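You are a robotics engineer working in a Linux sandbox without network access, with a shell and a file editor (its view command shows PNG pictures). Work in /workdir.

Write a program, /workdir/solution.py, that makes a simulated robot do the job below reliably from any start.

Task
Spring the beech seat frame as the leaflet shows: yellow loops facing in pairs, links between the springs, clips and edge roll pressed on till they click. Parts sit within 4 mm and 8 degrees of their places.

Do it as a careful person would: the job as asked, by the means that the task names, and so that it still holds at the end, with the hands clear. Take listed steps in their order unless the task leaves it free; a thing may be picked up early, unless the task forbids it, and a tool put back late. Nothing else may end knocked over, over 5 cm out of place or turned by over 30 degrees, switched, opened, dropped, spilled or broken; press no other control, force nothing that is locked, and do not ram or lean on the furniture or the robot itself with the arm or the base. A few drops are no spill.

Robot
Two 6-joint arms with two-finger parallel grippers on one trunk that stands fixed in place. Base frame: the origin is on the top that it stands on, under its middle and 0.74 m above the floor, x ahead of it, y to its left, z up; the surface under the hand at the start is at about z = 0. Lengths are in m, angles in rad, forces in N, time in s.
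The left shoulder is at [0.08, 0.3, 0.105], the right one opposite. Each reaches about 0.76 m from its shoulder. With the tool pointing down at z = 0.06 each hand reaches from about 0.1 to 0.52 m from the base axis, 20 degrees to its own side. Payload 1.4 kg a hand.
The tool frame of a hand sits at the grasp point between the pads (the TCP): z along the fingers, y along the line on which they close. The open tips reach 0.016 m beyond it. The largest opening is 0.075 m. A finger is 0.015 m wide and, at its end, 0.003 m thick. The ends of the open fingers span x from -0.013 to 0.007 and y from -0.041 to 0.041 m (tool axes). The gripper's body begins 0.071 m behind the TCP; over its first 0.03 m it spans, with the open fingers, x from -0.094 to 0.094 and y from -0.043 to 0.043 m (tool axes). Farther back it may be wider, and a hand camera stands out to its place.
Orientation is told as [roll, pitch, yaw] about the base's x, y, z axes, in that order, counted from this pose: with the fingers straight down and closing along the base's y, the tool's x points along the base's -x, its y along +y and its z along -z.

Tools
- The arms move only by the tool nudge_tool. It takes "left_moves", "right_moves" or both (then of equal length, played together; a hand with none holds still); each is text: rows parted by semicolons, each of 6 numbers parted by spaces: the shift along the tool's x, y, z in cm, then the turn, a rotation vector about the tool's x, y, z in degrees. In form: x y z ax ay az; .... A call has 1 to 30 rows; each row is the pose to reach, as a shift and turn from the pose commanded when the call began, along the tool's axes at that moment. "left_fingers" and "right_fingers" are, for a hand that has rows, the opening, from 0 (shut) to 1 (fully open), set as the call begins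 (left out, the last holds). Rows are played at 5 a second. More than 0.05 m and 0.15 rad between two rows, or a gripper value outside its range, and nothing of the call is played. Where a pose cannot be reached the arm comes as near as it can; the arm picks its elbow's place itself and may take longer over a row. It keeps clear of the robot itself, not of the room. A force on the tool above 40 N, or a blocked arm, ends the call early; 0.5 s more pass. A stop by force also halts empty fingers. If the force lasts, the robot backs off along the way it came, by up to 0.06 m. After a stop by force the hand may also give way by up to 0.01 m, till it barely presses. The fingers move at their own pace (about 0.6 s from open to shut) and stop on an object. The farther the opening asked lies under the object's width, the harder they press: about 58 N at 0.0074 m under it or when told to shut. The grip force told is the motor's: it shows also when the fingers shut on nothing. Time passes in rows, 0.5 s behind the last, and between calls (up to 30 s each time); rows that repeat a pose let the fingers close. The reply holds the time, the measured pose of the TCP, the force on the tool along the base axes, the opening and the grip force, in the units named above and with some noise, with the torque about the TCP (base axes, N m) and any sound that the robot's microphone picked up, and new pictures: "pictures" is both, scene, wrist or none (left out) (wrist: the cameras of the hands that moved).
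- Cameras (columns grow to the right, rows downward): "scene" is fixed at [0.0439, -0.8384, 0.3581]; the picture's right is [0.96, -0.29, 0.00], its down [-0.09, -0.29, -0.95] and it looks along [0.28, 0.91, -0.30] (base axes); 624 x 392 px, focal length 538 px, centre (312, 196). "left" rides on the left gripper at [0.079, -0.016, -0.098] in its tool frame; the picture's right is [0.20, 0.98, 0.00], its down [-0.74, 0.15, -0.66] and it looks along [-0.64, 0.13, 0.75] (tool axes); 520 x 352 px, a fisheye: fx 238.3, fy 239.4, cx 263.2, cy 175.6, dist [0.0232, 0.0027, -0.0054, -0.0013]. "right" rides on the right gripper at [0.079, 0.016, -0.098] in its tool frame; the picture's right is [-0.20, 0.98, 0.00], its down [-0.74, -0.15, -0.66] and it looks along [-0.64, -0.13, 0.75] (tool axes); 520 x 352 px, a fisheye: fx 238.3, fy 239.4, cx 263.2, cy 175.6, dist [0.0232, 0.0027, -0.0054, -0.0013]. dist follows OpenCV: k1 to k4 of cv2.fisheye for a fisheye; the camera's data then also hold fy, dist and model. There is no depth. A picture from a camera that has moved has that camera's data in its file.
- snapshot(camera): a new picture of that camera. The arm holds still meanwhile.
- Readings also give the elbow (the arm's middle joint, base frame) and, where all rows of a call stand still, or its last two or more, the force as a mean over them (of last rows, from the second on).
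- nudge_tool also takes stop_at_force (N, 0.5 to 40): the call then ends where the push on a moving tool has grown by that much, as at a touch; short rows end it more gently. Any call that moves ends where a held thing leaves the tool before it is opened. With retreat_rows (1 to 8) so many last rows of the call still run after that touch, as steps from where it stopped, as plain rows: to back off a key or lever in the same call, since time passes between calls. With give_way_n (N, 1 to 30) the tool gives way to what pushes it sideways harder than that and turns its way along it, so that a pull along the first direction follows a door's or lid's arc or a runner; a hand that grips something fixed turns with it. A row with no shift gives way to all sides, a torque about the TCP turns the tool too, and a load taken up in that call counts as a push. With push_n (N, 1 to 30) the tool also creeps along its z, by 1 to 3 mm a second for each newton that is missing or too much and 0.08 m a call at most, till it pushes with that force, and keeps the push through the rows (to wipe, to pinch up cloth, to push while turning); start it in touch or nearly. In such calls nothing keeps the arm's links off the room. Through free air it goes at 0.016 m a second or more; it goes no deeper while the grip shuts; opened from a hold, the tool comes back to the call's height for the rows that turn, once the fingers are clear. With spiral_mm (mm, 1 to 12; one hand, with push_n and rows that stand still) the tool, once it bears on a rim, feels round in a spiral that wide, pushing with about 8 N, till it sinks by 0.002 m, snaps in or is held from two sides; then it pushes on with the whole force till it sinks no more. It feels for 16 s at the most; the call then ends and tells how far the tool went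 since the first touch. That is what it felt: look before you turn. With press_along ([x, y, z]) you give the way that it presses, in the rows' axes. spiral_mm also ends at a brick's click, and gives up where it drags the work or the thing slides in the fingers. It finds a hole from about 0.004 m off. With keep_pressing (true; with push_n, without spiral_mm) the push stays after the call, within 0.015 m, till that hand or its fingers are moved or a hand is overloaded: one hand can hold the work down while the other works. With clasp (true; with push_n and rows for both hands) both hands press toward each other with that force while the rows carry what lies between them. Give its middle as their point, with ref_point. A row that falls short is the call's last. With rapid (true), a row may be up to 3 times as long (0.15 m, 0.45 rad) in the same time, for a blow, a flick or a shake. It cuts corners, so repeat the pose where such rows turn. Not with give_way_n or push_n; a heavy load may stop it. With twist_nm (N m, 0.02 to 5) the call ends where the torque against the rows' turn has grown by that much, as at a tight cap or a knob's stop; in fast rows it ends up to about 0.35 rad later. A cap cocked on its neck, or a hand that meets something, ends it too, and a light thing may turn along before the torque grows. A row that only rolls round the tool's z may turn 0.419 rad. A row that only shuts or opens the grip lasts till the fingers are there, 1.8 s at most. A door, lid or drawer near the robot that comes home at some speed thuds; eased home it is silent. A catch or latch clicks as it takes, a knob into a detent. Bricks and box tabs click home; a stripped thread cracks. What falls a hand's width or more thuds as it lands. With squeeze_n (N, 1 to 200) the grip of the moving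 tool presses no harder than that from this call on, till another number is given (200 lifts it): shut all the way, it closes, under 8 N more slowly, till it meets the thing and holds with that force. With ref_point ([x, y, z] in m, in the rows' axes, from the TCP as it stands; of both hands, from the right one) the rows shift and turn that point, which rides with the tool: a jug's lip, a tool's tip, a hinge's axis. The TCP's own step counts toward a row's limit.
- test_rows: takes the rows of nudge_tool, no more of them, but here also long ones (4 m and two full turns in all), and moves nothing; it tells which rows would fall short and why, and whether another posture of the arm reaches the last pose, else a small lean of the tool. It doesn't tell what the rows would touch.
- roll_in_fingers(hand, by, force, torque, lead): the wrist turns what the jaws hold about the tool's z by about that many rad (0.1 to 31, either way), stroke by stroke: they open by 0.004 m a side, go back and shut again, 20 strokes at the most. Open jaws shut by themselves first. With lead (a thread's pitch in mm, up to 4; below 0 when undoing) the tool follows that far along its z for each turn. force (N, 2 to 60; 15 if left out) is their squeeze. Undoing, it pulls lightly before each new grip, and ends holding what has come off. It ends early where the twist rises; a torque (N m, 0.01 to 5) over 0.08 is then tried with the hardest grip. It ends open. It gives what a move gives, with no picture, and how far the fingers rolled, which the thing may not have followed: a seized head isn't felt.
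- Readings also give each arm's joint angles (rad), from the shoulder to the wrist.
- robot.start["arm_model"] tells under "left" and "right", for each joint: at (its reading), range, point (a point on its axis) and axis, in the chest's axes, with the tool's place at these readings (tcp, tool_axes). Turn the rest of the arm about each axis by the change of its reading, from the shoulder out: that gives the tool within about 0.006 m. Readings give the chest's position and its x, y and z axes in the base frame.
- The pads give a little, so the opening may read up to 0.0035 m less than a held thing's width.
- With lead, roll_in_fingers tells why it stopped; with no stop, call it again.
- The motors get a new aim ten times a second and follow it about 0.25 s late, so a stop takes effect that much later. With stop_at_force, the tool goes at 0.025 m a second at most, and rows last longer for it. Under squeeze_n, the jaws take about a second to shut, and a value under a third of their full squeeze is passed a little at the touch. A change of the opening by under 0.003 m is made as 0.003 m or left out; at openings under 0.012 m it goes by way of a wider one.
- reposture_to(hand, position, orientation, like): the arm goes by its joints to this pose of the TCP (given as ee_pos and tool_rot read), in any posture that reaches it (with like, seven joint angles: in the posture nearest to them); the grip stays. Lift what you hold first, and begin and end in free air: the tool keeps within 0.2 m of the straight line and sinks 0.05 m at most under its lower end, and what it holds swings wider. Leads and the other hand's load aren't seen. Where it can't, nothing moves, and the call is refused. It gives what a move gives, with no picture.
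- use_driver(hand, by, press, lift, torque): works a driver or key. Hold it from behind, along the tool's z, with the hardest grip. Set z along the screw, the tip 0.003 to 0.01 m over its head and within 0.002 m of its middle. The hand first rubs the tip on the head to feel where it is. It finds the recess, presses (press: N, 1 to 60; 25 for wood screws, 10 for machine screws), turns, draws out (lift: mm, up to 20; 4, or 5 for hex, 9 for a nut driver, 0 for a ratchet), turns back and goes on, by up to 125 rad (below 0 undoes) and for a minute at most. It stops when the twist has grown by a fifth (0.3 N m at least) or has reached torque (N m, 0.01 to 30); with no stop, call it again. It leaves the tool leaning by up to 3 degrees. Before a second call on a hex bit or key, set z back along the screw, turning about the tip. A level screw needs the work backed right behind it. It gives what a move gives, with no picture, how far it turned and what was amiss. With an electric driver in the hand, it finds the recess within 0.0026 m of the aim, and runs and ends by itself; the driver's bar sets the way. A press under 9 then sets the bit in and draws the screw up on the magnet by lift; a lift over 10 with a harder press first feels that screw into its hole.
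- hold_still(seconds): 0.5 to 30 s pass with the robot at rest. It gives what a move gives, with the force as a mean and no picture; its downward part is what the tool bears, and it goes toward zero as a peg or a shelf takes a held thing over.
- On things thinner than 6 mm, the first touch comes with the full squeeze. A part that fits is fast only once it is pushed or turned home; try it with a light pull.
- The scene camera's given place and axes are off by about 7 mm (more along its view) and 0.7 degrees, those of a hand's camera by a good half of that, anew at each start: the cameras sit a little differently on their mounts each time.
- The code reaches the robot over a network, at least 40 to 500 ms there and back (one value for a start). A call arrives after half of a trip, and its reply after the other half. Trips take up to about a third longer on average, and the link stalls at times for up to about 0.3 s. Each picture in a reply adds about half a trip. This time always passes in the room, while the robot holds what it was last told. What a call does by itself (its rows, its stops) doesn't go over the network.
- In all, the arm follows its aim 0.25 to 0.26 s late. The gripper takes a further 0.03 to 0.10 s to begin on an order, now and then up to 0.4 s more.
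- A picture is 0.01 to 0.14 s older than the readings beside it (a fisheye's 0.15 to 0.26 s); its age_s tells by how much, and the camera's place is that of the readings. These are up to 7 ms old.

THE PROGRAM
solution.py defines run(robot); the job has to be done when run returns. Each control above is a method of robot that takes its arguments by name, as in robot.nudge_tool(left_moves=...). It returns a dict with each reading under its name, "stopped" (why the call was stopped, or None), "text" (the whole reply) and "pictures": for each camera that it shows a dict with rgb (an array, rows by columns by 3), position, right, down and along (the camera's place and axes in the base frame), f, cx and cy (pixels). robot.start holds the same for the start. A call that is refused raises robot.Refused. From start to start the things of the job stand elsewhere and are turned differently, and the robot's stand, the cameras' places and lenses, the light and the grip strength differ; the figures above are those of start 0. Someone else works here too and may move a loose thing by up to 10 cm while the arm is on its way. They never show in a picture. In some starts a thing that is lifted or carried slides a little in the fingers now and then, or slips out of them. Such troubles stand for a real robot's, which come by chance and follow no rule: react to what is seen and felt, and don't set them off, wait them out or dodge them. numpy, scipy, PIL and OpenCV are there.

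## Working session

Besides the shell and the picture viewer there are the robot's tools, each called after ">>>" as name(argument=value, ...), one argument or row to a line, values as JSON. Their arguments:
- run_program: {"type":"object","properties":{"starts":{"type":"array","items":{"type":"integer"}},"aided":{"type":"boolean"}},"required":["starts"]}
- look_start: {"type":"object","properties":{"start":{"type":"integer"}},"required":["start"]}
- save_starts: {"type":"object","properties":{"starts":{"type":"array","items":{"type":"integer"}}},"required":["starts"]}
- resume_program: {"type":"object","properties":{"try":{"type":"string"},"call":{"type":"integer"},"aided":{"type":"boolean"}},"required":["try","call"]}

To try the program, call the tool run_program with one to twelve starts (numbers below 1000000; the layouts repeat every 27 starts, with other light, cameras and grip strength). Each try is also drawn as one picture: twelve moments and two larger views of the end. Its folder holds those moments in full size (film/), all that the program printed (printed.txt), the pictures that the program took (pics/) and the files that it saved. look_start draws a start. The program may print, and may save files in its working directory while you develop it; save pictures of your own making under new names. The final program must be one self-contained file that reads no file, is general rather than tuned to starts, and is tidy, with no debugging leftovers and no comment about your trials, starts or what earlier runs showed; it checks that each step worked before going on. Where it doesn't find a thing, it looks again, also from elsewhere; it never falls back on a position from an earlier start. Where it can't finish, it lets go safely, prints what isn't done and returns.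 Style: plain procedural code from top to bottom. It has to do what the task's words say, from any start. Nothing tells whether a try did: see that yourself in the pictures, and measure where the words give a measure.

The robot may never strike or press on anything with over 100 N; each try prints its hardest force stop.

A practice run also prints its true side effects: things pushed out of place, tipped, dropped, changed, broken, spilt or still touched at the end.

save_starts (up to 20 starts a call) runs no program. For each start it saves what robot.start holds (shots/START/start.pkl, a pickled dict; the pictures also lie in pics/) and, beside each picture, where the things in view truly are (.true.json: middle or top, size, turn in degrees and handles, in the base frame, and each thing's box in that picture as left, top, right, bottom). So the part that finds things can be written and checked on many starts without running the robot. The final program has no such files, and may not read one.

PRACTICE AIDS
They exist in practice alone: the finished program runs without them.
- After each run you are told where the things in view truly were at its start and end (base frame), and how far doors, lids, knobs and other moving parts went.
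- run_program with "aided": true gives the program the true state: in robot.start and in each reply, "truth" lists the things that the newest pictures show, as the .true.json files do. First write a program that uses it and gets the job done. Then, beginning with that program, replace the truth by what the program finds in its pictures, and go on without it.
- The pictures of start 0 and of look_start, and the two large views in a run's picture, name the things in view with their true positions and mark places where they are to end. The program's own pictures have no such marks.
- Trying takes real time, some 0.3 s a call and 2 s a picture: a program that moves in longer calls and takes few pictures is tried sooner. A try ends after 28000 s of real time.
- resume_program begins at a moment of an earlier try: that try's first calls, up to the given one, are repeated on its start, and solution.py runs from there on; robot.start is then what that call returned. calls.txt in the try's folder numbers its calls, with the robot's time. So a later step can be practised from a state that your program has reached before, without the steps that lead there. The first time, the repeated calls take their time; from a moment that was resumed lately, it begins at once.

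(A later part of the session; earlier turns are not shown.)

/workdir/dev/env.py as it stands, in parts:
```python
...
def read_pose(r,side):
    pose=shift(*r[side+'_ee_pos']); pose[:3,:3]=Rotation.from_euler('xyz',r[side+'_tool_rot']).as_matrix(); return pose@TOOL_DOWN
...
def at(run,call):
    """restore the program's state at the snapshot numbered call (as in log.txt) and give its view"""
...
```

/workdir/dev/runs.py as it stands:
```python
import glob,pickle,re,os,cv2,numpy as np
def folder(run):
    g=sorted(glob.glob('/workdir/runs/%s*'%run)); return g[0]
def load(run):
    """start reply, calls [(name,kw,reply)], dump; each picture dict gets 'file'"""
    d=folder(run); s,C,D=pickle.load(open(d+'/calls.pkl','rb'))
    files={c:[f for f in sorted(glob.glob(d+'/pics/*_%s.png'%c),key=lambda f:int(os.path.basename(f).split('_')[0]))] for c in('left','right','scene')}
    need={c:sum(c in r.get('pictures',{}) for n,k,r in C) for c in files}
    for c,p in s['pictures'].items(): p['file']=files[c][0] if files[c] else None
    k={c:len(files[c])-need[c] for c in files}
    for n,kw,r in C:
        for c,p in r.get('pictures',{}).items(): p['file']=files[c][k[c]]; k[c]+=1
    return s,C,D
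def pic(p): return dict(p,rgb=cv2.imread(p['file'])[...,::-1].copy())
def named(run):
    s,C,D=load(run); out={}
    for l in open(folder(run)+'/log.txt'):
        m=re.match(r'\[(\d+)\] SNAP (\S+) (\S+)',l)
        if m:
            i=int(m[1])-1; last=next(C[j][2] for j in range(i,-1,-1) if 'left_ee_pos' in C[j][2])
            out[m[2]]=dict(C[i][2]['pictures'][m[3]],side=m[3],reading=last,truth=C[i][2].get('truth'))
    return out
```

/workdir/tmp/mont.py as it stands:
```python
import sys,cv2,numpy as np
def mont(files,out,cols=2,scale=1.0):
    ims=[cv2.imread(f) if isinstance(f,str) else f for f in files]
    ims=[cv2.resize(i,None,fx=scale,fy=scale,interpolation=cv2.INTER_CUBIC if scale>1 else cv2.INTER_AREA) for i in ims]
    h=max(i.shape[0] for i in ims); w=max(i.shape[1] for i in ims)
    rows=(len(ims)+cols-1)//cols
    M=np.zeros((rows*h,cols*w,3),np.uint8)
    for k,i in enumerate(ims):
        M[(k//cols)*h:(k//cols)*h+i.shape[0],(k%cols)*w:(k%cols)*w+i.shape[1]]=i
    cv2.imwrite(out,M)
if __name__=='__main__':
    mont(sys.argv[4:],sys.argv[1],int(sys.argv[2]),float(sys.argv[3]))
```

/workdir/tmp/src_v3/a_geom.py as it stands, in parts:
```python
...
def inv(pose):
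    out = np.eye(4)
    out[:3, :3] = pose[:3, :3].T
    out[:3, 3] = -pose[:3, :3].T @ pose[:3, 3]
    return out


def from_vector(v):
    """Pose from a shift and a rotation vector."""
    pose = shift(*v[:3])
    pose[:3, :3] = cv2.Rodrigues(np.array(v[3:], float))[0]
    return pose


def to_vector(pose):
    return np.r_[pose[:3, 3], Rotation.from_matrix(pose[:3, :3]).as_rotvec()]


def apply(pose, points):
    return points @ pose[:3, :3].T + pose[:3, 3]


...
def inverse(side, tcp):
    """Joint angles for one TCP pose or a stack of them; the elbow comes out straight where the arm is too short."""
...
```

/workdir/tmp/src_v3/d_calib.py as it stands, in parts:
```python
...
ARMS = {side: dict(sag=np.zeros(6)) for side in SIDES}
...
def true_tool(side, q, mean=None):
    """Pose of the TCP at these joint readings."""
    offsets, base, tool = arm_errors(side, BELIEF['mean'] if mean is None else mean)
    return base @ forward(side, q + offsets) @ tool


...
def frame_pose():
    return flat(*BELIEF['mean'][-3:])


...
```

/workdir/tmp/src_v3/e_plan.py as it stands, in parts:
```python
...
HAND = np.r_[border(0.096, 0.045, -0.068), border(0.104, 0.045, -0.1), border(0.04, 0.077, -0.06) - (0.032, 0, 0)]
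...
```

```bash
cd /workdir && cat src/h_handle.py src/z_main.py
```

```text
# ---------------------------------------------------------------- handling one part

PAD = shift(0, 0, 0.009)
OVER_ALL = 0.064
FEELERS = (0, 0, 0, 0, 0.002, -0.002, 0.0045, -0.0045, 0.007, -0.007)
PRESSES = (22, 29, 35)


def track(view, shape, guess):
    """The pose of a thing on the table where this view shows it near a guess, else None."""
    found = fit([view], shape, guess, (0.0007, *LYING[1:]) if shape is ROLL else LYING, reaches=WIDE[1:])
    log('track', shape['name'], round(float(found['share']), 2), int(found['seen']), round(apart(found['pose'], guess) * 1e3))  # dev
    return found['pose'] if found['share'] > 0.6 and found['seen'] > 25 else None


def sight_base(rest, view):
    """The pose of the frame or of the board as a view shows it, or None."""
    if rest == 'frame':
        return sight_frame(view)
    bodies = [(apply(clip['pose'], CLIP['pieces'][0]), 'white') for clip in PARTS if clip['rest'] == 'board']
    pose = track(view, dict(BOARD, details=bodies), WORLD['board'])
    WORLD['board'] = WORLD['board'] if pose is None else level(pose)
    return pose


def relocate(part, view):
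    """A resting part's pose as a close view shows it. Where it doesn't, None; a frame or board that has gone is then searched for."""
    shape, rest = part['shape'], part['rest']
    if rest == 'table':
        pose = track(view, shape, part['pose'])
        part.update(sure=pose is not None, pose=part['pose'] if pose is None else level(pose))
        return pose
    base = sight_base(rest, view)
    if base is None:
        search(FRAME if rest == 'frame' else BOARD, base_pose(rest))
        return None
    spread = [0.0005] * 3 + [0.01] * 3 if rest == 'board' else [0.002] * 3 + [0.03] * 3
    found = fit([view], CLIP_BODY if shape is CLIP else shape, base @ part['pose'], spread, reaches=NARROW)
    if found['share'] < 0.45 and shape is not CLIP:
        wider = fit([view], shape, base @ part['pose'], [0.006] * 3 + [0.15] * 3, reaches=(20, 16, *WIDE))
        found = wider if wider['share'] > 0.65 and wider['seen'] > 40 else found
    log('relocate', round(found['share'], 2), found['seen'], (to_vector(inv(base @ part['pose']) @ found['pose']) * 1e3).round(1))  # dev
    if found['share'] < 0.45:
        return None
    if rest == 'frame':
        part['pose'] = inv(base) @ found['pose']
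    return found['pose']


def holds(side, grasp):
    return -0.0045 < ARMS[side]['width'] - grasp['width'] < 0.002


def check_hold(part, view, sunk=False):
    """Bring the held part's pose in the hand up to date, also where it has slid. A clip's pins don't show once they have sunk."""
    shape, tool = CLIP_BODY if sunk and part['shape'] is CLIP else part['shape'], view['tool']
    tilt = 0.05 if shape is SPRING else 0.008
    firm = fit([view], shape, tool @ part['gripped'], (0.0015, 0.0005, 0.0007, tilt, 0.02, 0.008), reaches=NARROW, about=tool @ PAD)
    slid = fit([view], shape, tool @ part['gripped'], (0.004, 0.0007, 0.004, 2 * tilt, 0.1, 0.015), reaches=(16, *WIDE), about=tool @ PAD)
    log('held', *[(round(float(f['share']), 2), int(f['seen']), (to_vector(inv(tool @ PAD) @ f['pose'] @ inv(part['gripped']) @ PAD) * 1e3).round(1).tolist()) for f in (firm, slid)][:1 + (slid['share'] > firm['share'] + 0.1)])  # dev
    if slid['share'] > max(firm['share'] + 0.2, 0.55) and slid['seen'] > firm['seen'] + 14:
        log('SLID')  # dev
        part['pose'] = part['gripped'] = inv(tool) @ slid['pose']
    elif firm['share'] > 0.4:
        part['pose'] = inv(tool) @ firm['pose']


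def let_go(side, grasp):
    set_fingers(side, min(grasp['width'] + 0.009, 0.075))
    lift(side)
    ARMS[side]['adrift'] = True


def grip(part, side, grasp, skew=0.0):
    """Shut the fingers on a part, which turns square between them where they come askew; False where it isn't to be had that way."""
    planned, approach, opening = where(part), turn(2, skew) @ grasp['tool'], opening_for(grasp['width'] + 0.025 * abs(skew))
    hover = shift(z=HOVER) @ planned @ approach
    if not travel(side, hover, True, opening=opening):
        return False
    learn_sag(side, hover)
    pose = relocate(part, look(side))
    if pose is None or apart(pose, planned) > 0.012 or abs(yaw_of(inv(planned) @ pose)) > 0.2:
        return False
    arrived = slide(side, shift(z=0.02) @ pose @ approach, pose @ approach, step=0.005)
    off = to_vector(inv(PAD) @ inv(tool_now(side)) @ pose @ approach @ PAD)
    if not arrived or length(off[:3]) > 0.006:
        log('BLOCKED', (off * 1e3).round(1))  # dev
        lift(side)
        return False
    set_fingers(side, 0)
    log('GRIP', part['shape']['name'], side, 'off', (off * 1e3).round(1), 'width', ARMS[side]['width'])  # dev
    if not holds(side, grasp):
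        set_fingers(side, opening)
        lift(side)
        return False
    gripped = PAD @ from_vector(off * (1, 0, 1, 0, 1, 0)) @ inv(PAD) @ inv(grasp['tool'])
    part.update(rest=side, pose=gripped, gripped=gripped)
    SESSION['heard'] = ''
    return True


def misfit(shape, pose, target):
    """How far the part's ends stand from their places: sideways, and in height."""
    points = np.concatenate(solids(shape))
    ends = points[np.r_[points[:, :2].argmin(0), points[:, :2].argmax(0)]] * 0.7
    gaps = apply(pose, ends) - apply(target, ends)
    return length(gaps[:, :2]).max(), np.abs(gaps[:, 2]).max()


def in_seat(part, seat):
    """Whether a part lies in a seat; one that has pins or holes can only lie there or far off."""
    gaps = [misfit(part['shape'], part['pose'], pose) for pose in alike(part['shape'], seat)]
    return part['rest'] == 'frame' and min(max(gap) for gap in gaps) < (0.006 if part['shape']['clicks'] else 0.003)


def insert(part, grasp, rest, seat):
    """Lower the held part into a seat on the frame or the board. Where it catches on the rim, aim off by the miss and feel for it."""
    shape, side = part['shape'], part['rest']
    entry, lowest = shape['entry'], np.concatenate(solids(shape))[:, 2].min()
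    feelers, hovering = list(FEELERS if shape is ROLL else FEELERS[:6]), None
    for _ in range(len(feelers) + 4):
        target = base_pose(rest) @ seat
        if hovering is None or apart(target, hovering) > 0.015:
            hovering, aimed, lead = target, None, np.zeros(2)
            hover = shift(z=OVER_ALL - target[2, 3] - lowest) @ target @ inv(part['pose'])
            if effort([target], [grasp], heights_without(part))[SIDES.index(side)].min() > NEVER or not travel(side, hover, True):
                return False
            learn_sag(side, hover)
        if not holds(side, grasp):
            return False
        view = look(side)
        base = sight_base(rest, view)
        if base is None:
            hovering = None
            if not search(FRAME if rest == 'frame' else BOARD, base_pose(rest)):
                return False
            take_turn(side)
            continue
        target = base @ seat
        check_hold(part, view, where(part)[2, 3] < target[2, 3] + entry - 0.002)
        depth = target[2, 3] + entry - where(part)[2, 3]
        log('ALIGN depth %.1f' % (depth * 1e3), (to_vector(inv(target) @ where(part)) * 1e3).round(1), (lead * 1e3).round(1))  # dev
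        if aimed is not None:
            goal = min((target, aimed @ target), key=lambda pose: misfit(shape, where(part), pose)[0])
            if depth > min(0.004, 0.62 * entry) and misfit(shape, where(part), goal)[0] < 0.0035:
                return entry < 0.008 or slide(side, goal @ inv(part['pose']), step=0.003)
            lead = np.clip(lead + 0.6 * (aimed @ target - where(part))[:2, 3], -0.004, 0.004)
        if not feelers:
            break
        if apart(target, hovering) <= 0.015:
            aimed = shift(*feelers.pop(0) * unit(view['tool'][:3, 0] * (1, 1, 0)))
            goal = shift(*lead) @ aimed @ target @ inv(part['pose'])
            rise = [shift(z=depth + 0.004) @ tool_now(side)] * int(depth > -0.003)
            slide(side, *rise, shift(z=entry + 0.004) @ goal, shift(z=max(entry - 0.008, -0.001)) @ goal, step=0.003)
    lift(side)
    return False


def press(side):
    """Push the held part straight down, ever harder until it clicks, and ease off again; False where it doesn't click."""
    start, lead, force = ARMS[side]['command'], pushing(side, ARMS[side]['q'], (tool_now(side) @ PAD)[:3, 3]), 0
    for harder in PRESSES:
        if 'snap' in SESSION['heard']:
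            break
        if not play(side, start + np.outer([*np.arange(harder, force, -4)[::-1], harder, harder], lead)):
            anchor(side)
            return 'snap' in SESSION['heard']
        log('PRESS', harder, SESSION['reply'].get(side + '_mean force'), 'z', round(tool_now(side)[2, 3] * 1e3, 1))  # dev
        force = harder
    play(side, start + np.outer((0.6 * force, 0.3 * force, 0), lead))
    return 'snap' in SESSION['heard']


def release(part, grasp, rest):
    """Leave the held part on the frame, the board or the table."""
    side, pose = part['rest'], where(part)
    part.update(rest=rest, pose=level(pose) if rest == 'table' else inv(base_pose(rest)) @ pose)
    let_go(side, grasp)
    if rest == 'frame':
        doubt_frame(0.0007, 0.004)


def lay_down(part, grasp, place):
    side, lowest = part['rest'], np.concatenate(solids(part['shape']))[:, 2].min()
    if not travel(side, shift(z=0.04 - lowest) @ place @ inv(part['pose'])) or not holds(side, grasp):
        return False
    check_hold(part, look(side))
    slide(side, shift(z=-0.0005 - lowest) @ place @ inv(part['pose']), step=0.005)
    if holds(side, grasp):
        release(part, grasp, 'table')
    return part['rest'] == 'table'


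# ---------------------------------------------------------------- the job

SKEWS = (0, -0.2, 0.2, -0.4, 0.4)


def stops_for(part, heights):
    """Where a part can wait for another grasp: a clip in a free seat or slot, anything else on the table."""
    if part['shape'] is not CLIP:
        return [('table', pose) for pose in free_places(part['shape'], heights)]
    places = [('frame', seat) for shape, seats in STEPS if shape is CLIP for seat in seats] + [('board', slot) for slot in SLOTS]
    return [(rest, pose) for rest, place in places for pose in alike(CLIP, place)
            if all(apart(where(clip), base_pose(rest) @ place) > 0.02 for clip in parts_of(CLIP))]


def route(part, grasps, heights, seat, stops=()):
    """The best way to bring a part to a seat: directly, or else the first leg by way of one of the stops."""
    ends = [('frame', pose) for pose in alike(part['shape'], seat)]
    places = ends + list(stops)
    skews = np.array(SKEWS if part['shape'] is LINK and part['rest'] == 'table' else SKEWS[:1])
    costs = effort([where(part) @ turn(2, skew) for skew in skews] + [base_pose(rest) @ pose for rest, pose in places], grasps, heights)
    picks, costs = costs[:, :len(skews)], costs[:, len(skews):]
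    picks += np.abs(skews)[:, None] * [8 if grasp['width'] < 0.03 else 8 * NEVER for grasp in grasps]
    total = costs + (picks.min(1) + part.get('shunned', 0))[:, None]
    onward = (costs[:, len(ends):] + costs[:, :len(ends)].min(1, keepdims=True)).min((0, 2))
    total[:, len(ends):] += 2.5 + onward[:, None]
    arm, place, grasp = np.unravel_index(np.argmin(total), total.shape)
    return dict(cost=total.min(), side=SIDES[arm], grasp=grasps[grasp], skew=skews[picks[arm, :, grasp].argmin()],
                place=places[place], direct=place < len(ends))


def next_move(shape, seats):
    """Which part goes to which of these seats next, and how, or None. One that is on its way comes first, then the most awkward."""
    parts, grasps = [part for part in parts_of(shape) if 'seat' not in part], grasps_of(shape)
    maps = [heights_without(part) for part in parts]
    ways = [[route(part, grasps, heights, seat) for seat in seats] for part, heights in zip(parts, maps)]
    costs = np.reshape([min(way['cost'], 6) - 20 * (seat is part.get('bound')) for part, row in zip(parts, ways)
                        for way, seat in zip(row, seats)], (len(parts), len(seats)))
    for k, n in sorted(zip(*linear_sum_assignment(costs)), key=lambda pair: (costs[pair] > -10, -costs[pair])):
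        way = ways[k][n]
        if way['cost'] > (NEVER if 'bound' in parts[k] else 3):
            way = route(parts[k], grasps, maps[k], seats[n], stops_for(parts[k], maps[k]))
        if way['cost'] < NEVER:
            return parts[k], seats[n], way
    return None


def shun(part, side, grasp):
    """Make a grasp that has failed, and those much like it, less attractive."""
    grasps = grasps_of(part['shape'])
    alike_ones = [length(to_vector(inv(grasp['tool']) @ other['tool']) * (15, 15, 15, 1, 1, 1)) < 0.3 for other in grasps]
    part['shunned'] = part.get('shunned', np.zeros((2, len(grasps)))) + np.outer([side == arm for arm in SIDES], alike_ones)


def set_down(part, grasp, rest, pose):
    if rest == 'table':
        return lay_down(part, grasp, pose)
    if insert(part, grasp, rest, pose):
        release(part, grasp, rest)
    return part['rest'] == rest


def put_aside(part, grasp):
    """Get a part out of the hand that couldn't be brought where it should go. One that has slipped out is searched for."""
    side, heights = part['rest'], heights_without(part)
    for stops in (stops_for(part, heights), [('table', pose) for pose in free_places(part['shape'], heights)]):
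        costs = effort([base_pose(rest) @ pose for rest, pose in stops], [grasp], heights)[SIDES.index(side), :, 0] if stops else []
        for k in np.argsort(costs)[:2]:
            if holds(side, grasp) and costs[k] < NEVER and set_down(part, grasp, *stops[k]):
                return
    log('LOST', part['shape']['name'], where(part)[:3, 3], ARMS[side]['width'])  # dev
    last = where(part)
    if holds(side, grasp):
        slide(side, shift(z=-clearance(heights, last, footprint(part['shape'], 0))) @ tool_now(side), step=0.005)
    forget(part)
    let_go(side, grasp)
    if part['shape'] is not CLIP:
        search(part['shape'], level(last))


def hardship(shape, seats, frames, heights):
    """For each pose of the frame, how awkward the worst of these seats is to get at."""
    costs = effort([frame @ pose for frame in frames for seat in seats for pose in alike(shape, seat)], grasps_of(shape), heights)
    return costs.min((0, 2)).reshape(len(frames), len(seats), -1).min(2).max(1)


def draw_frame(shape, seats):
    """Where the hands can hardly get at these seats, draw the frame a little way over the table by a side rail."""
    now, grasps = frame_pose(), grasps_of(FRAME)
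    others = relief([(BOARD, WORLD['board'])] + [(part['shape'], where(part)) for part in PARTS if part['rest'] != 'frame'])
    worst = hardship(shape, seats, [now], heights_without(None))[0]
    if worst < 5:
        return
    steps = np.r_[ring(0, 0, 0, 0.04), ring(0, 0, 0, 0.075)]
    places = np.array([shift(*step) @ now for step in steps])
    costs = effort(places, grasps, others) + effort([now], grasps, heights_without(None))
    costs += (3 * hardship(shape, seats, places, others) + 100 * (length(steps) - 0.04)
              + NEVER * (clearance(np.maximum(others, WORLD['unknown']), places, footprint(FRAME, 0)) < 0))[:, None]
    arm, place, grasp = np.unravel_index(np.argmin(costs), costs.shape)
    side, frame = SIDES[arm], dict(shape=FRAME, pose=np.eye(4), rest='frame')
    log('DRAW FRAME', worst, side, costs.min(), (places[place] - now)[:2, 3])  # dev
    if costs.min() < min(3 * worst, NEVER):
        take_turn(side)
        if grip(frame, side, grasps[grasp]):
            slide(side, places[place] @ inv(frame['pose']))
            BELIEF['mean'][-3:-1] = where(frame)[:2, 3]
            doubt_frame(0.01, 0.1)
            let_go(side, grasps[grasp])
            search(FRAME, frame_pose())


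def advance(part, seat, way):
    """Bring a part into a seat, or a stage nearer to it."""
    shape, side, grasp, (rest, pose) = part['shape'], way['side'], way['grasp'], way['place']
    log('=====', shape['name'], side, 'cost %.1f' % way['cost'], way['direct'], 'width', grasp['width'], 'lean %.0f' % np.degrees(np.arcsin(-grasp['tool'][2, 0])), 'at', (grasp['tool'] @ PAD)[:2, 3].round(2), to_vector(where(part))[[0, 1, 5]].round(3), seat[:2, 3], 'SKEW' * bool(way['skew']))  # dev
    take_turn(side)
    seated = way['direct'] and in_seat(part, seat)
    if not grip(part, side, grasp, way['skew']):
        log('GRIP FAILED')  # dev
        return shun(part, side, grasp)
    part['bound'] = seat
    if not seated:
        lift(side)
        if not (insert(part, grasp, rest, pose) if way['direct'] else set_down(part, grasp, rest, pose)):
            log('PLACING FAILED')  # dev
            shun(part, side, grasp)
            return put_aside(part, grasp)
    if way['direct']:
        clicked = shape['clicks'] and press(side)
        release(part, grasp, 'frame')
        if clicked:
            part.update(seat=seat, pose=pose)
        elif relocate(part, look(side)) is not None and in_seat(part, seat) and not shape['clicks']:
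            part.update(seat=seat)
        else:
            log('NOT HOME')  # dev
            shun(part, side, grasp)


def open_seats(seats):
    return [seat for seat in seats if not any(part.get('seat') is seat for part in PARTS)]


def fill(shape, seats):
    """Do one step of the leaflet; False where it can't be finished."""
    if not open_seats(seats):
        return True
    if len(parts_of(shape)) < shape['count']:
        search(BOARD if shape is CLIP else shape, where(parts_of(shape)[0]) if parts_of(shape) else frame_pose())
    stuck = 0
    for attempt in range(2 * len(seats) + 8):
        if not open_seats(seats) or stuck == 3:
            break
        if attempt == 0 or stuck:
            draw_frame(shape, open_seats(seats))
        for part in loose(shape):
            part['sure'] &= shape is not ROLL and not stuck
        make_sure(shape)
        move = next_move(shape, open_seats(seats))
        stuck = 0 if move else stuck + 1
        if move:
            advance(*move)
        else:  # dev
            log('STUCK')  # dev
    return not open_seats(seats)


def review(shape):
    """Look over the parts of a shape that merely lie in their seats; one that has been knocked out of its seat is to be done again."""
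    view = next(look_around(frame_pose()))
    for part in parts_of(shape):
        if 'seat' in part and relocate(part, view) is not None and not in_seat(part, part['seat']):
            log('REOPENED', shape['name'], part['seat'][:2, 3])  # dev
            del part['seat']


def run(robot):
    SESSION.update(robot=robot, heard='')
    note(robot.start)
    for side in SIDES:
        find_mount(side, robot.start['pictures'][side])
        anchor(side)
    views = survey()
    map_obstacles(views)
    if calibrate(views):
        take_stock(views)
        for count, (shape, seats) in enumerate(STEPS, 1):
            if not fill(shape, seats):
                break
            if shape is not CLIP:
                review(SPRING if shape is SPRING else LINK)
            if not all(fill(*step) for step in STEPS[:count]):
                break
    for side in SIDES:
        park(side)
    for shape, seats in STEPS:
        for seat in open_seats(seats):
            print(f"Not done: the {shape['name']} at x = {seat[0, 3]:.3f}, y = {seat[1, 3]:.3f} on the frame.")
```

```bash
cd /workdir && cat tmp/lg.sh tmp/s1.py dev/rec.py dev/env.py tmp/r2.py; ls runs | tail -30
```

```text
#!/bin/sh
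# compact log: lg.sh RUN [from] [to]
awk -v a=${2:-0} -v b=${3:-9999} '{n=substr($1,2)+0} n>=a && n<=b' runs/$1/log.txt | grep -v -E "learn .* chi [0-9]\.[0-9] share (0\.[89]|1)" | sed -E 's/ +/ /g; s/\[ /[/g; s/ \]/]/g' | cut -c1-${W:-130}
import re,sys,glob
for f in sys.argv[1:]:
    L=open(f'runs/{f}/log.txt').read(); out=[]
    for b in L.split('=====')[1:]:
        h=b.split('\n')[0].split()
        m=re.match(r' (.*) (left|right) cost (\S+) (\w+) width (\S+) lean (\S+)',b)
        al=len(re.findall('ALIGN',b))-1; pr=re.findall(r'PRESS (\d+)',b)
        t=m[1][0]+('' if m[4]=='True' else '~')+('E' if m[5] in('0.032','0.064') else '')+m[2][0].upper()+m[6].replace('-0','0')
        if al!=1 and not(m[4]=='False' and al<0): t+='*%d'%al
        if pr and pr!=['22']: t+='p'+pr[-1]
        for k,s in (('GRIP FAILED','!G'),('PLACING FAILED','!P'),('NOT HOME','!H'),('LOST','!LOST'),('stopped in','!stop'),('out of reach','!reach'),('SEARCH frame','!Sf'),('SEARCH board','!Sb'),('thud','!thud'),('Traceback','!CRASH')):
            if k in b: t+=s
        if 'SLID' in b: t+='!slid'
        if 'leant' in b: t+='!leant'
        if 'swing tight' in b: t+='?t'
        out.append(t)
    print(f,' '.join(out))


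# ---- dev recorder (never part of the final program)
import pickle as _pk, builtins as _bi, traceback as _tb, copy as _cp
_LOG = open('log.txt', 'w')
DUMP = dict(views=[])
def log(*a):
    with np.printoptions(precision=4, suppress=True, linewidth=200):
        _bi.print('[%d]' % len(_CALLS), *a, file=_LOG, flush=True)
_CALLS = []
def _strip(r):
    r = dict(r)
    r['pictures'] = {c: {k: v for k, v in p.items() if k != 'rgb'} for c, p in r.get('pictures', {}).items()}
    return r
def _state():
    return _cp.deepcopy((BELIEF, ARMS_light(), [dict(p, shape=p['shape']['name']) for p in PARTS], WORLD['board']))
def ARMS_light(): return {s: {k: v for k, v in a.items() if k != 'held'} for s, a in ARMS.items()}
class _Rec:
    def __init__(s, robot):
        s._r = robot; s.start = robot.start; s.Refused = robot.Refused
    def __getattr__(s, name):
        def call(**kw):
            if name == 'snapshot': DUMP['views'].append((len(_CALLS) + 1, _state()))
            try:
                r = getattr(s._r, name)(**kw)
            except s._r.Refused as e:
                _CALLS.append((name, kw, {'refused': str(e)})); log('REFUSED', name, e); raise
            _CALLS.append((name, kw, _strip(r)))
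            if name != 'snapshot':
                extra = [l for l in r['text'].split('\n') if not l.startswith(('time', 'left_', 'right_', 'chest', 'left joints', 'right joints'))]
                if extra or r.get('stopped'): log('TEXT', extra, r.get('stopped'))
            return r
        return call
_inner_run = run
def run(robot):
    rec = _Rec(robot)
    try:
        _inner_run(rec)
    except Exception:
        log(_tb.format_exc()); _bi.print('CRASH', _tb.format_exc()[-600:])
    finally:
        DUMP['end'] = _state(); DUMP['unknown'] = WORLD['unknown']
        if 'cal' in DUMP: del DUMP['cal']
        _pk.dump((_strip(robot.start), _CALLS, DUMP), open('calls.pkl', 'wb'))
import sys,glob,pickle,os,time
sys.path.insert(0,'/workdir/dev'); sys.path.insert(0,'/workdir/tmp')
for _f in sorted(glob.glob('/workdir/src/*.py')): exec(compile(open(_f).read(),_f,'exec'))
from mont import mont
import runs
np.set_printoptions(precision=2,suppress=True,linewidth=200)
def read_pose(r,side):
    pose=shift(*r[side+'_ee_pos']); pose[:3,:3]=Rotation.from_euler('xyz',r[side+'_tool_rot']).as_matrix(); return pose@TOOL_DOWN
def old(run):
    out={}
    for n,c,r,l in pickle.load(open(f'/workdir/runs/{run}/log.pkl','rb')):
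        if c!='both': out[n]=dict(r['pictures'][c],side=c,reading=l,truth=r.get('truth'))
    return out
def draw(view,items,crop=(0,0,520,352),s=2,edges=True,gamma=1):
    im=(view['rgb'][crop[1]:crop[3],crop[0]:crop[2],::-1]/255)**gamma*255
    im=cv2.resize(im.astype(np.uint8),None,fx=s,fy=s,interpolation=cv2.INTER_CUBIC)
    for it in items:
        shape,pose=it[:2]; clear=clear_pixels(view,it[2] if len(it)>2 else ())
        P,px,n,c=edge_model(view,shape,pose,clear,True)
        if len(P)<3: continue
        o,w=find_edges(view,px,n,c,2,clear)
        for p,oo,ww in zip(px,o,w):
            u,v=np.round((p-crop[:2]+.5)*s-.5).astype(int)
            col=(0,255,0) if ww>0.3 and abs(oo)<0.5 else (0,255,255) if ww>0.3 and abs(oo)<1 else (255,0,255) if ww>0.3 else (0,0,255)
            if 0<=u<im.shape[1]-1 and 0<=v<im.shape[0]-1: im[v:v+1+(s>1.4),u:u+1+(s>1.4)]=col
    return im
def mount_of(p,width=0.075):
    M=inv(read_pose(p['reading'],p['side']))@camera_pose(p); v=make_view(p,M); v['blind']=blank(v); v['blind'][245:]=1
    X=fit([v],finger_shape(width),np.eye(4),[.004]*3+[.004]*3,reaches=(16,12,9,6,4,3,2,2),about=M)['pose']; return inv(X)@M
def start_pic(st,h): return dict(st['pictures'][h],side=h,reading=st)
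def tview(p,M,T=None):
    T=read_pose(p['reading'],p['side']) if T is None else T
    v=make_view(p,T@M); v['tool']=T; v['blind']=blind_spot(v,T,p['reading'][p['side']+'_grip_width']); return v
def shapefit(make,x,items,sig,reaches=(4,3,2,2,2,2),spread=[.004]*3+[.05]*3):
    """items: [view,pose,covers]; x in mm"""
    from scipy.spatial import cKDTree
    x=np.array(x,float); n=len(x)
    def res(v,X,x,E):
        P,px,nn,c=edge_model(v,make(x*1e-3),X,np.ones((352,520),np.uint8),True); i=cKDTree(px).query(E)[1]; return ((E-px[i])*nn[i]).sum(1)
    for reach in reaches:
        N=n+6*len(items); H=np.eye(N)*1e-9; g=np.zeros(N); R=[]
        for k,(v,X,cov) in enumerate(items):
            cl=clear_pixels(v,cov); P,px,nn,c=edge_model(v,make(x*1e-3),X,cl,True); o,w=find_edges(v,px,nn,c,reach,cl); E=(px+nn*o[:,None])[w>0.4]
            sl=slice(n+6*k,n+6*k+6); H[sl,sl]+=np.diag(1/np.array(spread)**2)
            if len(E)<10: continue
            r=res(v,X,x,E); J=np.zeros((len(r),N)); R.append(r)
            for j in range(n): d=np.eye(n)[j]*0.3; J[:,j]=(res(v,X,x+d,E)-res(v,X,x-d,E))/0.6
            for j in range(6): d=np.eye(6)[j]*(3e-4 if j<3 else 5e-3); J[:,n+6*k+j]=(res(v,X@from_vector(d),x,E)-res(v,X@from_vector(-d),x,E))/2/d[j]
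            w=1/(1+(r/(reach/4))**2); H+=J.T*w@J; g-=J.T*w@r
        H[:n,:n]+=np.diag(1/np.array(sig,float)**2); d=np.linalg.solve(H,g); x=x+d[:n]
        for k,it in enumerate(items): it[1]=it[1]@from_vector(d[n+6*k:n+6*k+6])
    print('fit',x,'+-',np.sqrt(np.diag(np.linalg.inv(H))[:n]),'res',np.median(np.abs(np.concatenate(R)))); return x
def recentre(v,X,mid,colour,rad=45):
    c=project(v,apply(X,np.array(mid))); yy,xx=np.indices((352,520))
    for _ in range(4):
        m=(v['colours'][colour]>0.6)&(np.hypot(xx-c[0],yy-c[1])<rad)&(v['blind']==0); c=np.array([xx[m].mean(),yy[m].mean()])
    import cam
    d=v['camera'][:3,:3]@cam.ray_c(dict(f=v['focal'][0],fy=v['focal'][1],cx=v['centre'][0],cy=v['centre'][1],dist=v['dist']),c)
    p=apply(X,np.array(mid)); e=v['camera'][:3,3]; return shift(*(e+d*length(p-e)-p))@X

def log(*a): print(*a)
def setup(st):
    for h in SIDES:
        p=start_pic(st,h); p=p if 'rgb' in p else runs.pic(p)
        ARMS[h]['nominal']=inv(read_pose(st,h))@camera_pose(p); ARMS[h]['mount']=mount_of(p)
def cview(p):
    h=p['side']; v=make_view(p,None); v.update(side=h,q=inverse(h,camera_pose(p)@inv(ARMS[h]['nominal']))); aim(v)
    v['blind']=blind_spot(v,v['tool'],p['reading'][h+'_grip_width']); return v
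SH={S['name']:S for S in(SPRING,CLIP,LINK,ROLL)}
_R={}
def at(run,call):
    """restore the program's state at the snapshot numbered call (as in log.txt) and give its view"""
    if run not in _R: _R[run]=runs.load(run)
    s,C,D=_R[run]; i,(B,A,P,b)=[x for x in D['views'] if x[0]<=call][-1]
    import copy; B,A,P=copy.deepcopy((B,A,P))
    BELIEF.update(B); WORLD.update(board=b,unknown=D['unknown']); PARTS[:]=[dict(p,shape=SH[p['shape']]) for p in P]
    for h in SIDES: ARMS[h].update(A[h])
    side=C[i-1][1]['camera']; p=runs.pic(C[i-1][2]['pictures'][side])
    class R:
        def snapshot(s,camera): return dict(pictures={side:p})
    SESSION['robot']=R(); v=look(side); v['call']=i; return v
def label(im,t): cv2.putText(im,str(t),(5,18),0,0.6,(0,255,255),1); return im
exec(open('/workdir/dev/env.py').read())
r,a,b,side=sys.argv[1],int(sys.argv[2]),int(sys.argv[3]),sys.argv[4]
s,C,D=runs.load(r)
for i in range(a,b+1):
    n,k,rep=C[i-1]
    if n!='nudge_tool' or side+'_moves' not in k: continue
    prev=C[i-2][2] if side+'_ee_pos' in C[i-2][2] else [c[2] for c in C[:i-1] if side+'_ee_pos' in c[2]][-1]
    c0=read_pose(prev,side)
    rows=np.array([x.split() for x in k[side+'_moves'].split(';')],float)/np.repeat([100,180/np.pi],3)
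    P=np.array([(c0@from_vector(x))[:3,3] for x in rows]); print(i,len(rows),P[::3].round(2).tolist())
020_start5
020_start6
021_start18
021_start6
021_start9
022_start18
023_start10
023_start12
023_start13
023_start14
023_start15
023_start16
023_start17
023_start19
023_start20
023_start21
023_start7
023_start8
024_start13
024_start16
024_start20
024_start22
024_start23
024_start24
024_start25
024_start26
024_start29
024_start30
024_start31
024_start36
```

```bash
cd /workdir && cat > tmp/pp.py <<'EOF'
exec(open('/workdir/dev/env.py').read())
import re
def show(r,a,b):
    s,C,D=runs.load(r)
    for i in range(a,b+1):
        n,k,rep=C[i-1]
        side='left' if 'left_moves' in k or k.get('camera')=='left' or k.get('hand')=='left' else 'right'
        if n=='snapshot': print(i,'snap'); continue
        rows=k.get(side+'_moves','').split(';')
        print(i,n[:5],len(rows),'last',rows[-1][:26],'f',k.get(side+'_fingers'),'pos',(np.array(rep[side+'_ee_pos'])*1e3).round(1),'F',rep[side+'_force'],'w',rep[side+'_grip_width'],rep.get('heard'))
if __name__=='__main__':
    for a in sys.argv[1:]:
        r,x,y=a.split(':'); print(r); show(r,int(x),int(y))
EOF
python3 tmp/pp.py 023_start15:193:203 024_start13:335:345 024_start22:140:150 024_start22:152:162; tmp/lg.sh 024_start13 330 346; tmp/lg.sh 023_start15 190 204
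```

```text
023_start15
193 nudge 16 last  -0.1734 -0.1965 0.1036 0. f None pos [400.7  73.1  71.5] F [-2.1, -3.2, 0.1] w 0.0309 None
194 snap
195 nudge 17 last  0.1410 0.0254 -0.0454 -0. f None pos [399.2  71.2  65.3] F [-4.5, -4.8, -1.7] w 0.0309 None
196 snap
197 nudge 11 last  0.1531 0.0891 0.5218 0.10 f None pos [399.   72.6  60.4] F [0.2, -1.3, -2.1] w 0.0309 None
198 nudge 8 last  7.0536 -4.6086 5.8005 11. f None pos [395.7  69.7  51. ] F [1.1, 2.9, 19.2] w 0.0309 snap
199 nudge 3 last  -5.6321 2.6981 -8.1017 -1 f None pos [399.6  71.6  58. ] F [1.7, 3.2, 0.5] w 0.0309 pop
200 nudge 5 last  0.0000 0.0000 0.0000 0.00 f 0.5466666666666667 pos [399.4  71.8  58. ] F [-0.4, -0.4, -0.7] w 0.0408 snap
201 nudge 6 last  -1.3326 0.1825 -3.2678 0. f None pos [399.5  72.8 100.9] F [4.4, 5.4, 2.7] w 0.0408 None
202 nudge 3 last  -1.4022 0.3713 -3.5028 -0 f None pos [400.8  72.9 137.9] F [-5.2, -6.8, -5.3] w 0.0408 None
203 repos 1 last  f None pos [401.5  74.  137.2] F [-0.5, -0.2, -1.3] w 0.0408 None
024_start13
335 nudge 17 last  3.8871 -10.0082 0.3082 -2 f 0.4266666666666667 pos [ 355.  -212.4  117.3] F [4.6, 2.0, 2.3] w 0.0319 None
336 nudge 17 last  -14.3721 -14.7450 13.7894 f 0.4266666666666667 pos [ 592.3 -150.1   61.9] F [7.2, 1.3, 3.5] w 0.0319 None
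337 snap
338 nudge 16 last  1.4336 -0.5833 2.8044 -1. f None pos [ 591.3 -151.4   21.1] F [-3.9, -0.9, -0.6] w 0.0319 None
339 nudge 5 last  0.0000 0.0000 0.0000 0.00 f 0.0 pos [ 591.5 -151.2   22.7] F [-1.6, -0.4, 0.4] w 0.0168 None
340 nudge 6 last  -1.5603 0.5275 -2.9002 -0 f None pos [ 595.1 -151.4   62.9] F [2.0, 0.3, -1.2] w 0.0168 None
341 nudge 23 last  -0.2684 51.1286 3.8037 35 f None pos [151.4 111.9  61.6] F [-0.4, -7.2, -1.7] w 0.0168 pop
342 snap
343 nudge 16 last  2.2265 0.1734 3.2507 -0.1 f None pos [152.6 119.4  25.4] F [-0.3, -0.8, -1.0] w 0.0168 None
344 nudge 5 last  0.0000 0.0000 0.0000 0.00 f 0.36 pos [152.5 119.4  25.4] F [0.5, -0.2, -0.1] w 0.0268 None
345 nudge 7 last  -1.9900 -0.2086 -2.9669 - f None pos [152.4 118.8  58.2] F [0.4, -1.4, -0.7] w 0.0268 None
024_start22
140 nudge 27 last  29.4489 27.9998 -9.9552 4 f None pos [490.9 204.5  95.7] F [-2.3, 0.6, -2.3] w 0.031 None
141 snap
142 nudge 21 last  1.0084 -0.0837 3.7428 -0. f None pos [490.4 205.8  58.8] F [-1.6, 0.6, -0.3] w 0.031 None
143 snap
144 nudge 11 last  0.1474 0.0139 0.5782 -0.0 f None pos [489.8 205.1  53.3] F [3.6, -1.1, 0.7] w 0.031 None
145 nudge 8 last  1.9106 -3.3127 5.9611 10. f None pos [488.6 204.1  48.8] F [1.1, 0.8, 19.8] w 0.031 snap
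146 nudge 3 last  -1.9188 2.0244 -6.5099 -1 f None pos [489.8 204.   54.1] F [-6.4, 1.9, -2.4] w 0.031 pop
147 nudge 5 last  0.0000 0.0000 0.0000 0.00 f 0.5466666666666667 pos [490.  204.4  54.6] F [3.1, 0.5, -0.2] w 0.041 None
148 nudge 6 last  -1.0053 0.0186 -3.6420 0. f None pos [491.3 205.8  89.3] F [-2.1, -0.6, 0.1] w 0.041 None
149 nudge 3 last  -0.8566 1.4515 -3.4684 -3 f None pos [504.8 203.5 131.7] F [-7.6, 0.7, -2.2] w 0.041 None
150 repos 1 last  f None pos [505.5 203.2 130.7] F [3.4, -0.1, 1.2] w 0.041 None
024_start22
152 nudge 19 last  7.7251 18.5204 1.2135 -15 f 0.6133333333333334 pos [ 287.  -327.6  135.7] F [0.5, -2.3, 0.5] w 0.046 None
153 nudge 19 last  -1.3969 8.8175 6.0395 -13 f 0.6133333333333334 pos [ 230.7 -254.3   74.4] F [1.3, 0.1, 0.3] w 0.046 None
154 snap
155 nudge 15 last  0.8289 -0.0609 3.3003 -0. f None pos [ 233.5 -251.5   41.7] F [-1.2, -1.0, -2.0] w 0.046 None
156 nudge 5 last  0.0000 0.0000 0.0000 0.00 f 0.0 pos [ 233.4 -251.6   41.8] F [-0.8, -1.2, 0.2] w 0.0308 None
157 nudge 6 last  -1.0501 -0.2716 -3.3609 - f None pos [ 235.8 -251.9   75.7] F [2.9, 1.1, 1.5] w 0.0308 None
158 nudge 26 last  -39.4689 -12.0190 10.4981 f None pos [258.8 171.3 102. ] F [-3.7, -5.2, -3.8] w 0.0308 None
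159 snap
160 nudge 19 last  1.3793 0.2355 3.3702 0.06 f None pos [257.9 172.1  75. ] F [2.1, 2.9, 1.1] w 0.0308 None
161 snap
162 nudge 17 last  -0.0853 -0.0307 0.0433 -0 f None pos [257.6 172.7  71.1] F [-3.4, -5.8, -3.0] w 0.0308 None
[331] track link 0.0 0 0
[331] GRIP FAILED
[334] sure link [0.479 -0.317 -1.565] 1 0.8 0.97
[334] sure link [0.432 -0.185 1.686] 2 0.76 0.76
[334] sure link [0.568 -0.261 -1.815] 4 0.6 0.92
[334] sure link [0.607 -0.131 1.06] 6 0.54 1.0
[334] ===== link right cost 6.6 False width 0.018 lean 35 at [-0. 0.] [0.607 -0.131 1.06] [-0.062 0.] 
[337] track link 0.99 85 5
[339] GRIP link right off [-1.5 -0.5 -1.7 1.8 0.4 -0.2] width 0.0168
[340] swing 2
[341] TEXT ['heard: pop'] None
[342] held (0.86, 43, [0.8, 0.4, 0.6, 2.6, 0.7, 4.8]) (1.0, 47, [-0.5, -0.1, 3.3, 8.6, -17.7, 5.2])
[345] ===== link left cost 0.0 True width 0.018 lean -5 at [0. -0.] [0.152 0.142 0.144] [-0.062 0.] 
[345] swing tight [12. 14.7 17.2 11.7 14.3 16.6 5.3 11.1 13.7]
[190] held (0.63, 32, [-1.2, -0.1, 0.0, 0.9, 5.9, -0.7]) (0.83, 44, [-2.2, -0.2, 1.2, 5.4, 62.3, -4.3])
[190] ALIGN depth -28.4 [-0.5 1.3 42.4 -13. -6.9 5.5] [0. 0.]
[191] TEXT ['stops so far: 1'] None
[192] held (0.72, 38, [-0.8, -0.2, 0.1, 1.6, 5.0, -0.8])
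[192] ALIGN depth -0.5 [-2.8 -1.5 14.5 12.8 9.4 7.6] [0. 0.]
[193] TEXT ['stops so far: 1'] None
[194] held (0.79, 41, [-0.7, -0.3, 0.1, 2.2, 5.8, -1.3])
[194] ALIGN depth -0.2 [-0.7 1.6 14.2 16.8 12.6 6.2] [1. -1.6]
[195] TEXT ['stops so far: 1'] None
[196] held (0.97, 38, [-0.9, 0.0, 0.2, 0.2, 7.8, -0.3])
[196] ALIGN depth 6.2 [-0. -0.8 7.8 4. 4.9 2.8] [0.1 -2.1]
[197] TEXT ['stops so far: 1'] None
[198] TEXT ['heard: snap', 'stops so far: 1'] None
[198] PRESS 22 [1.67, 2.23, 19.52] z 45.7
[199] TEXT ['heard: pop', 'stops so far: 1'] None
[200] TEXT ['heard: snap', 'stops so far: 1'] None
[201] TEXT ['stops so far: 1'] None
[201] ===== clip right cost 0.7 True width 0.032 lean 5 at [0. 0.] [0.211 -0.318 -0.379] [-0.031 -0.1103]
[202] TEXT ['stops so far: 1'] None
[203] TEXT ['stops so far: 1'] None
[204] TEXT ['stops so far: 1'] None
```

```bash
cd /workdir && ls runs/024_start13 && cat runs/024_start13/printed.txt; sed -n 338,346p runs/024_start13/calls.txt | cut -c1-300; cat > tmp/q1.py <<'EOF'
exec(open('/workdir/dev/env.py').read())
r='024_start13'
s,C,D=runs.load(r)
v=at(r,337)
print('frame',to_vector(frame_pose())[[0,1,5]])
side='right'
for i in (340,341):
    n,k,rep=C[i-1]
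    prev=C[i-2][2]
    c0=read_pose(prev,side)
    rows=np.array([x.split() for x in k[side+'_moves'].split(';')],float)/np.repeat([100,180/np.pi],3)
    for x in rows:
        q=inverse(side,c0@from_vector(x)); T=true_tool(side,q); cam=T@ARMS[side]['mount']
        F=inv(frame_pose())
        print(i,(T[:3,3]*1e3).round(0),'inframe',((F@T)[:3,3]*1e3).round(0),'hand low',(apply(T,HAND)[:,2].min()*1e3).round(0),'q',q.round(2))
EOF
python3 tmp/q1.py
```

```text
calls.pkl
calls.txt
film
film.png
log.txt
pics
printed.txt
solution.py
338 965.5 s nudge_tool
339 967.7 s nudge_tool
340 969.9 s nudge_tool
341 975.5 s nudge_tool
342 975.9 s snapshot
343 980.4 s nudge_tool
344 982.5 s nudge_tool
345 984.9 s nudge_tool
346 988.3 s nudge_tool
frame [ 0.41  0.15 -1.49]
340 [ 605. -132.   26.] inframe [299. 171.  26.] hand low 29.0 q [ 0.2   1.13  0.53  1.18  1.13 -0.76]
340 [ 612. -138.   53.] inframe [306. 176.  53.] hand low 50.0 q [ 0.18  1.1   0.5   1.2   1.1  -0.78]
340 [ 605. -132.   40.] inframe [299. 171.  40.] hand low 43.0 q [ 0.2   1.19  0.36  1.3   1.13 -0.76]
340 [ 611. -138.   67.] inframe [306. 176.  67.] hand low 64.0 q [ 0.18  1.2   0.25  1.35  1.1  -0.78]
340 [ 602. -133.   53.] inframe [300. 167.  53.] hand low 56.0 q [ 0.2   1.22  0.24  1.38  1.13 -0.76]
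340 [ 605. -136.   63.] inframe [303. 170.  63.] hand low 63.0 q [ 0.19  1.2   0.24  1.38  1.12 -0.77]
341 [ 603. -140.   95.] inframe [307. 168.  95.] hand low 90.0 q [ 0.19  0.97  0.59  1.19  1.13 -0.77]
341 [ 597. -141.  113.] inframe [308. 162. 113.] hand low 108.0 q [ 0.19  0.97  0.51  1.26  1.13 -0.77]
341 [ 587. -144.  131.] inframe [310. 152. 131.] hand low 125.0 q [ 0.19  0.92  0.54  1.29  1.13 -0.77]
341 [ 579. -147.  131.] inframe [312. 143. 131.] hand low 125.0 q [ 0.19  0.83  0.7   1.22  1.13 -0.77]
341 [ 542. -158.  129.] inframe [319. 105. 129.] hand low 124.0 q [ 0.18  0.59  1.11  1.05  1.12 -0.78]
341 [ 504. -168.  128.] inframe [327.  67. 128.] hand low 122.0 q [ 0.17  0.42  1.38  0.96  1.12 -0.79]
341 [ 491. -132.  127.] inframe [290.  57. 127.] hand low 122.0 q [ 0.27  0.37  1.46  0.86  1.2  -0.61]
341 [475. -97. 127.] inframe [254.  44. 127.] hand low 121.0 q [ 0.37  0.33  1.52  0.78  1.29 -0.45]
341 [456. -64. 126.] inframe [219.  28. 126.] hand low 121.0 q [ 0.48  0.31  1.56  0.73  1.39 -0.3 ]
341 [435. -33. 126.] inframe [186.   9. 126.] hand low 120.0 q [ 0.58  0.3   1.58  0.7   1.49 -0.15]
341 [411.  -3. 125.] inframe [154. -12. 125.] hand low 120.0 q [0.69 0.29 1.59 0.69 1.59 0.  ]
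341 [384.  24. 124.] inframe [125. -36. 124.] hand low 119.0 q [0.8  0.29 1.59 0.7  1.7  0.15]
341 [356.  49. 124.] inframe [ 97. -62. 124.] hand low 119.0 q [0.9  0.31 1.57 0.73 1.8  0.3 ]
341 [325.  72. 123.] inframe [ 72. -91. 123.] hand low 118.0 q [1.01 0.33 1.53 0.78 1.89 0.46]
341 [293.  92. 122.] inframe [  49. -121.  122.] hand low 117.0 q [1.11 0.36 1.48 0.86 1.98 0.62]
341 [259. 109. 121.] inframe [  30. -153.  121.] hand low 117.0 q [1.2  0.41 1.41 0.96 2.05 0.79]
341 [224. 123. 120.] inframe [  12. -187.  120.] hand low 116.0 q [1.3  0.46 1.33 1.07 2.12 0.97]
341 [188. 134. 119.] inframe [  -2. -222.  119.] hand low 115.0 q [1.39 0.52 1.22 1.21 2.16 1.16]
341 [151. 143. 118.] inframe [ -13. -258.  118.] hand low 115.0 q [1.48 0.6  1.1  1.37 2.19 1.36]
341 [151. 143. 118.] inframe [ -13. -258.  118.] hand low 115.0 q [1.48 0.6  1.1  1.37 2.19 1.36]
341 [152. 143.  88.] inframe [ -13. -257.   88.] hand low 84.0 q [1.48 0.59 1.23 1.24 2.19 1.35]
341 [153. 143.  57.] inframe [ -13. -256.   57.] hand low 54.0 q [1.48 0.6  1.34 1.13 2.19 1.35]
341 [153. 143.  57.] inframe [ -13. -256.   57.] hand low 54.0 q [1.48 0.6  1.34 1.13 2.19 1.35]
```

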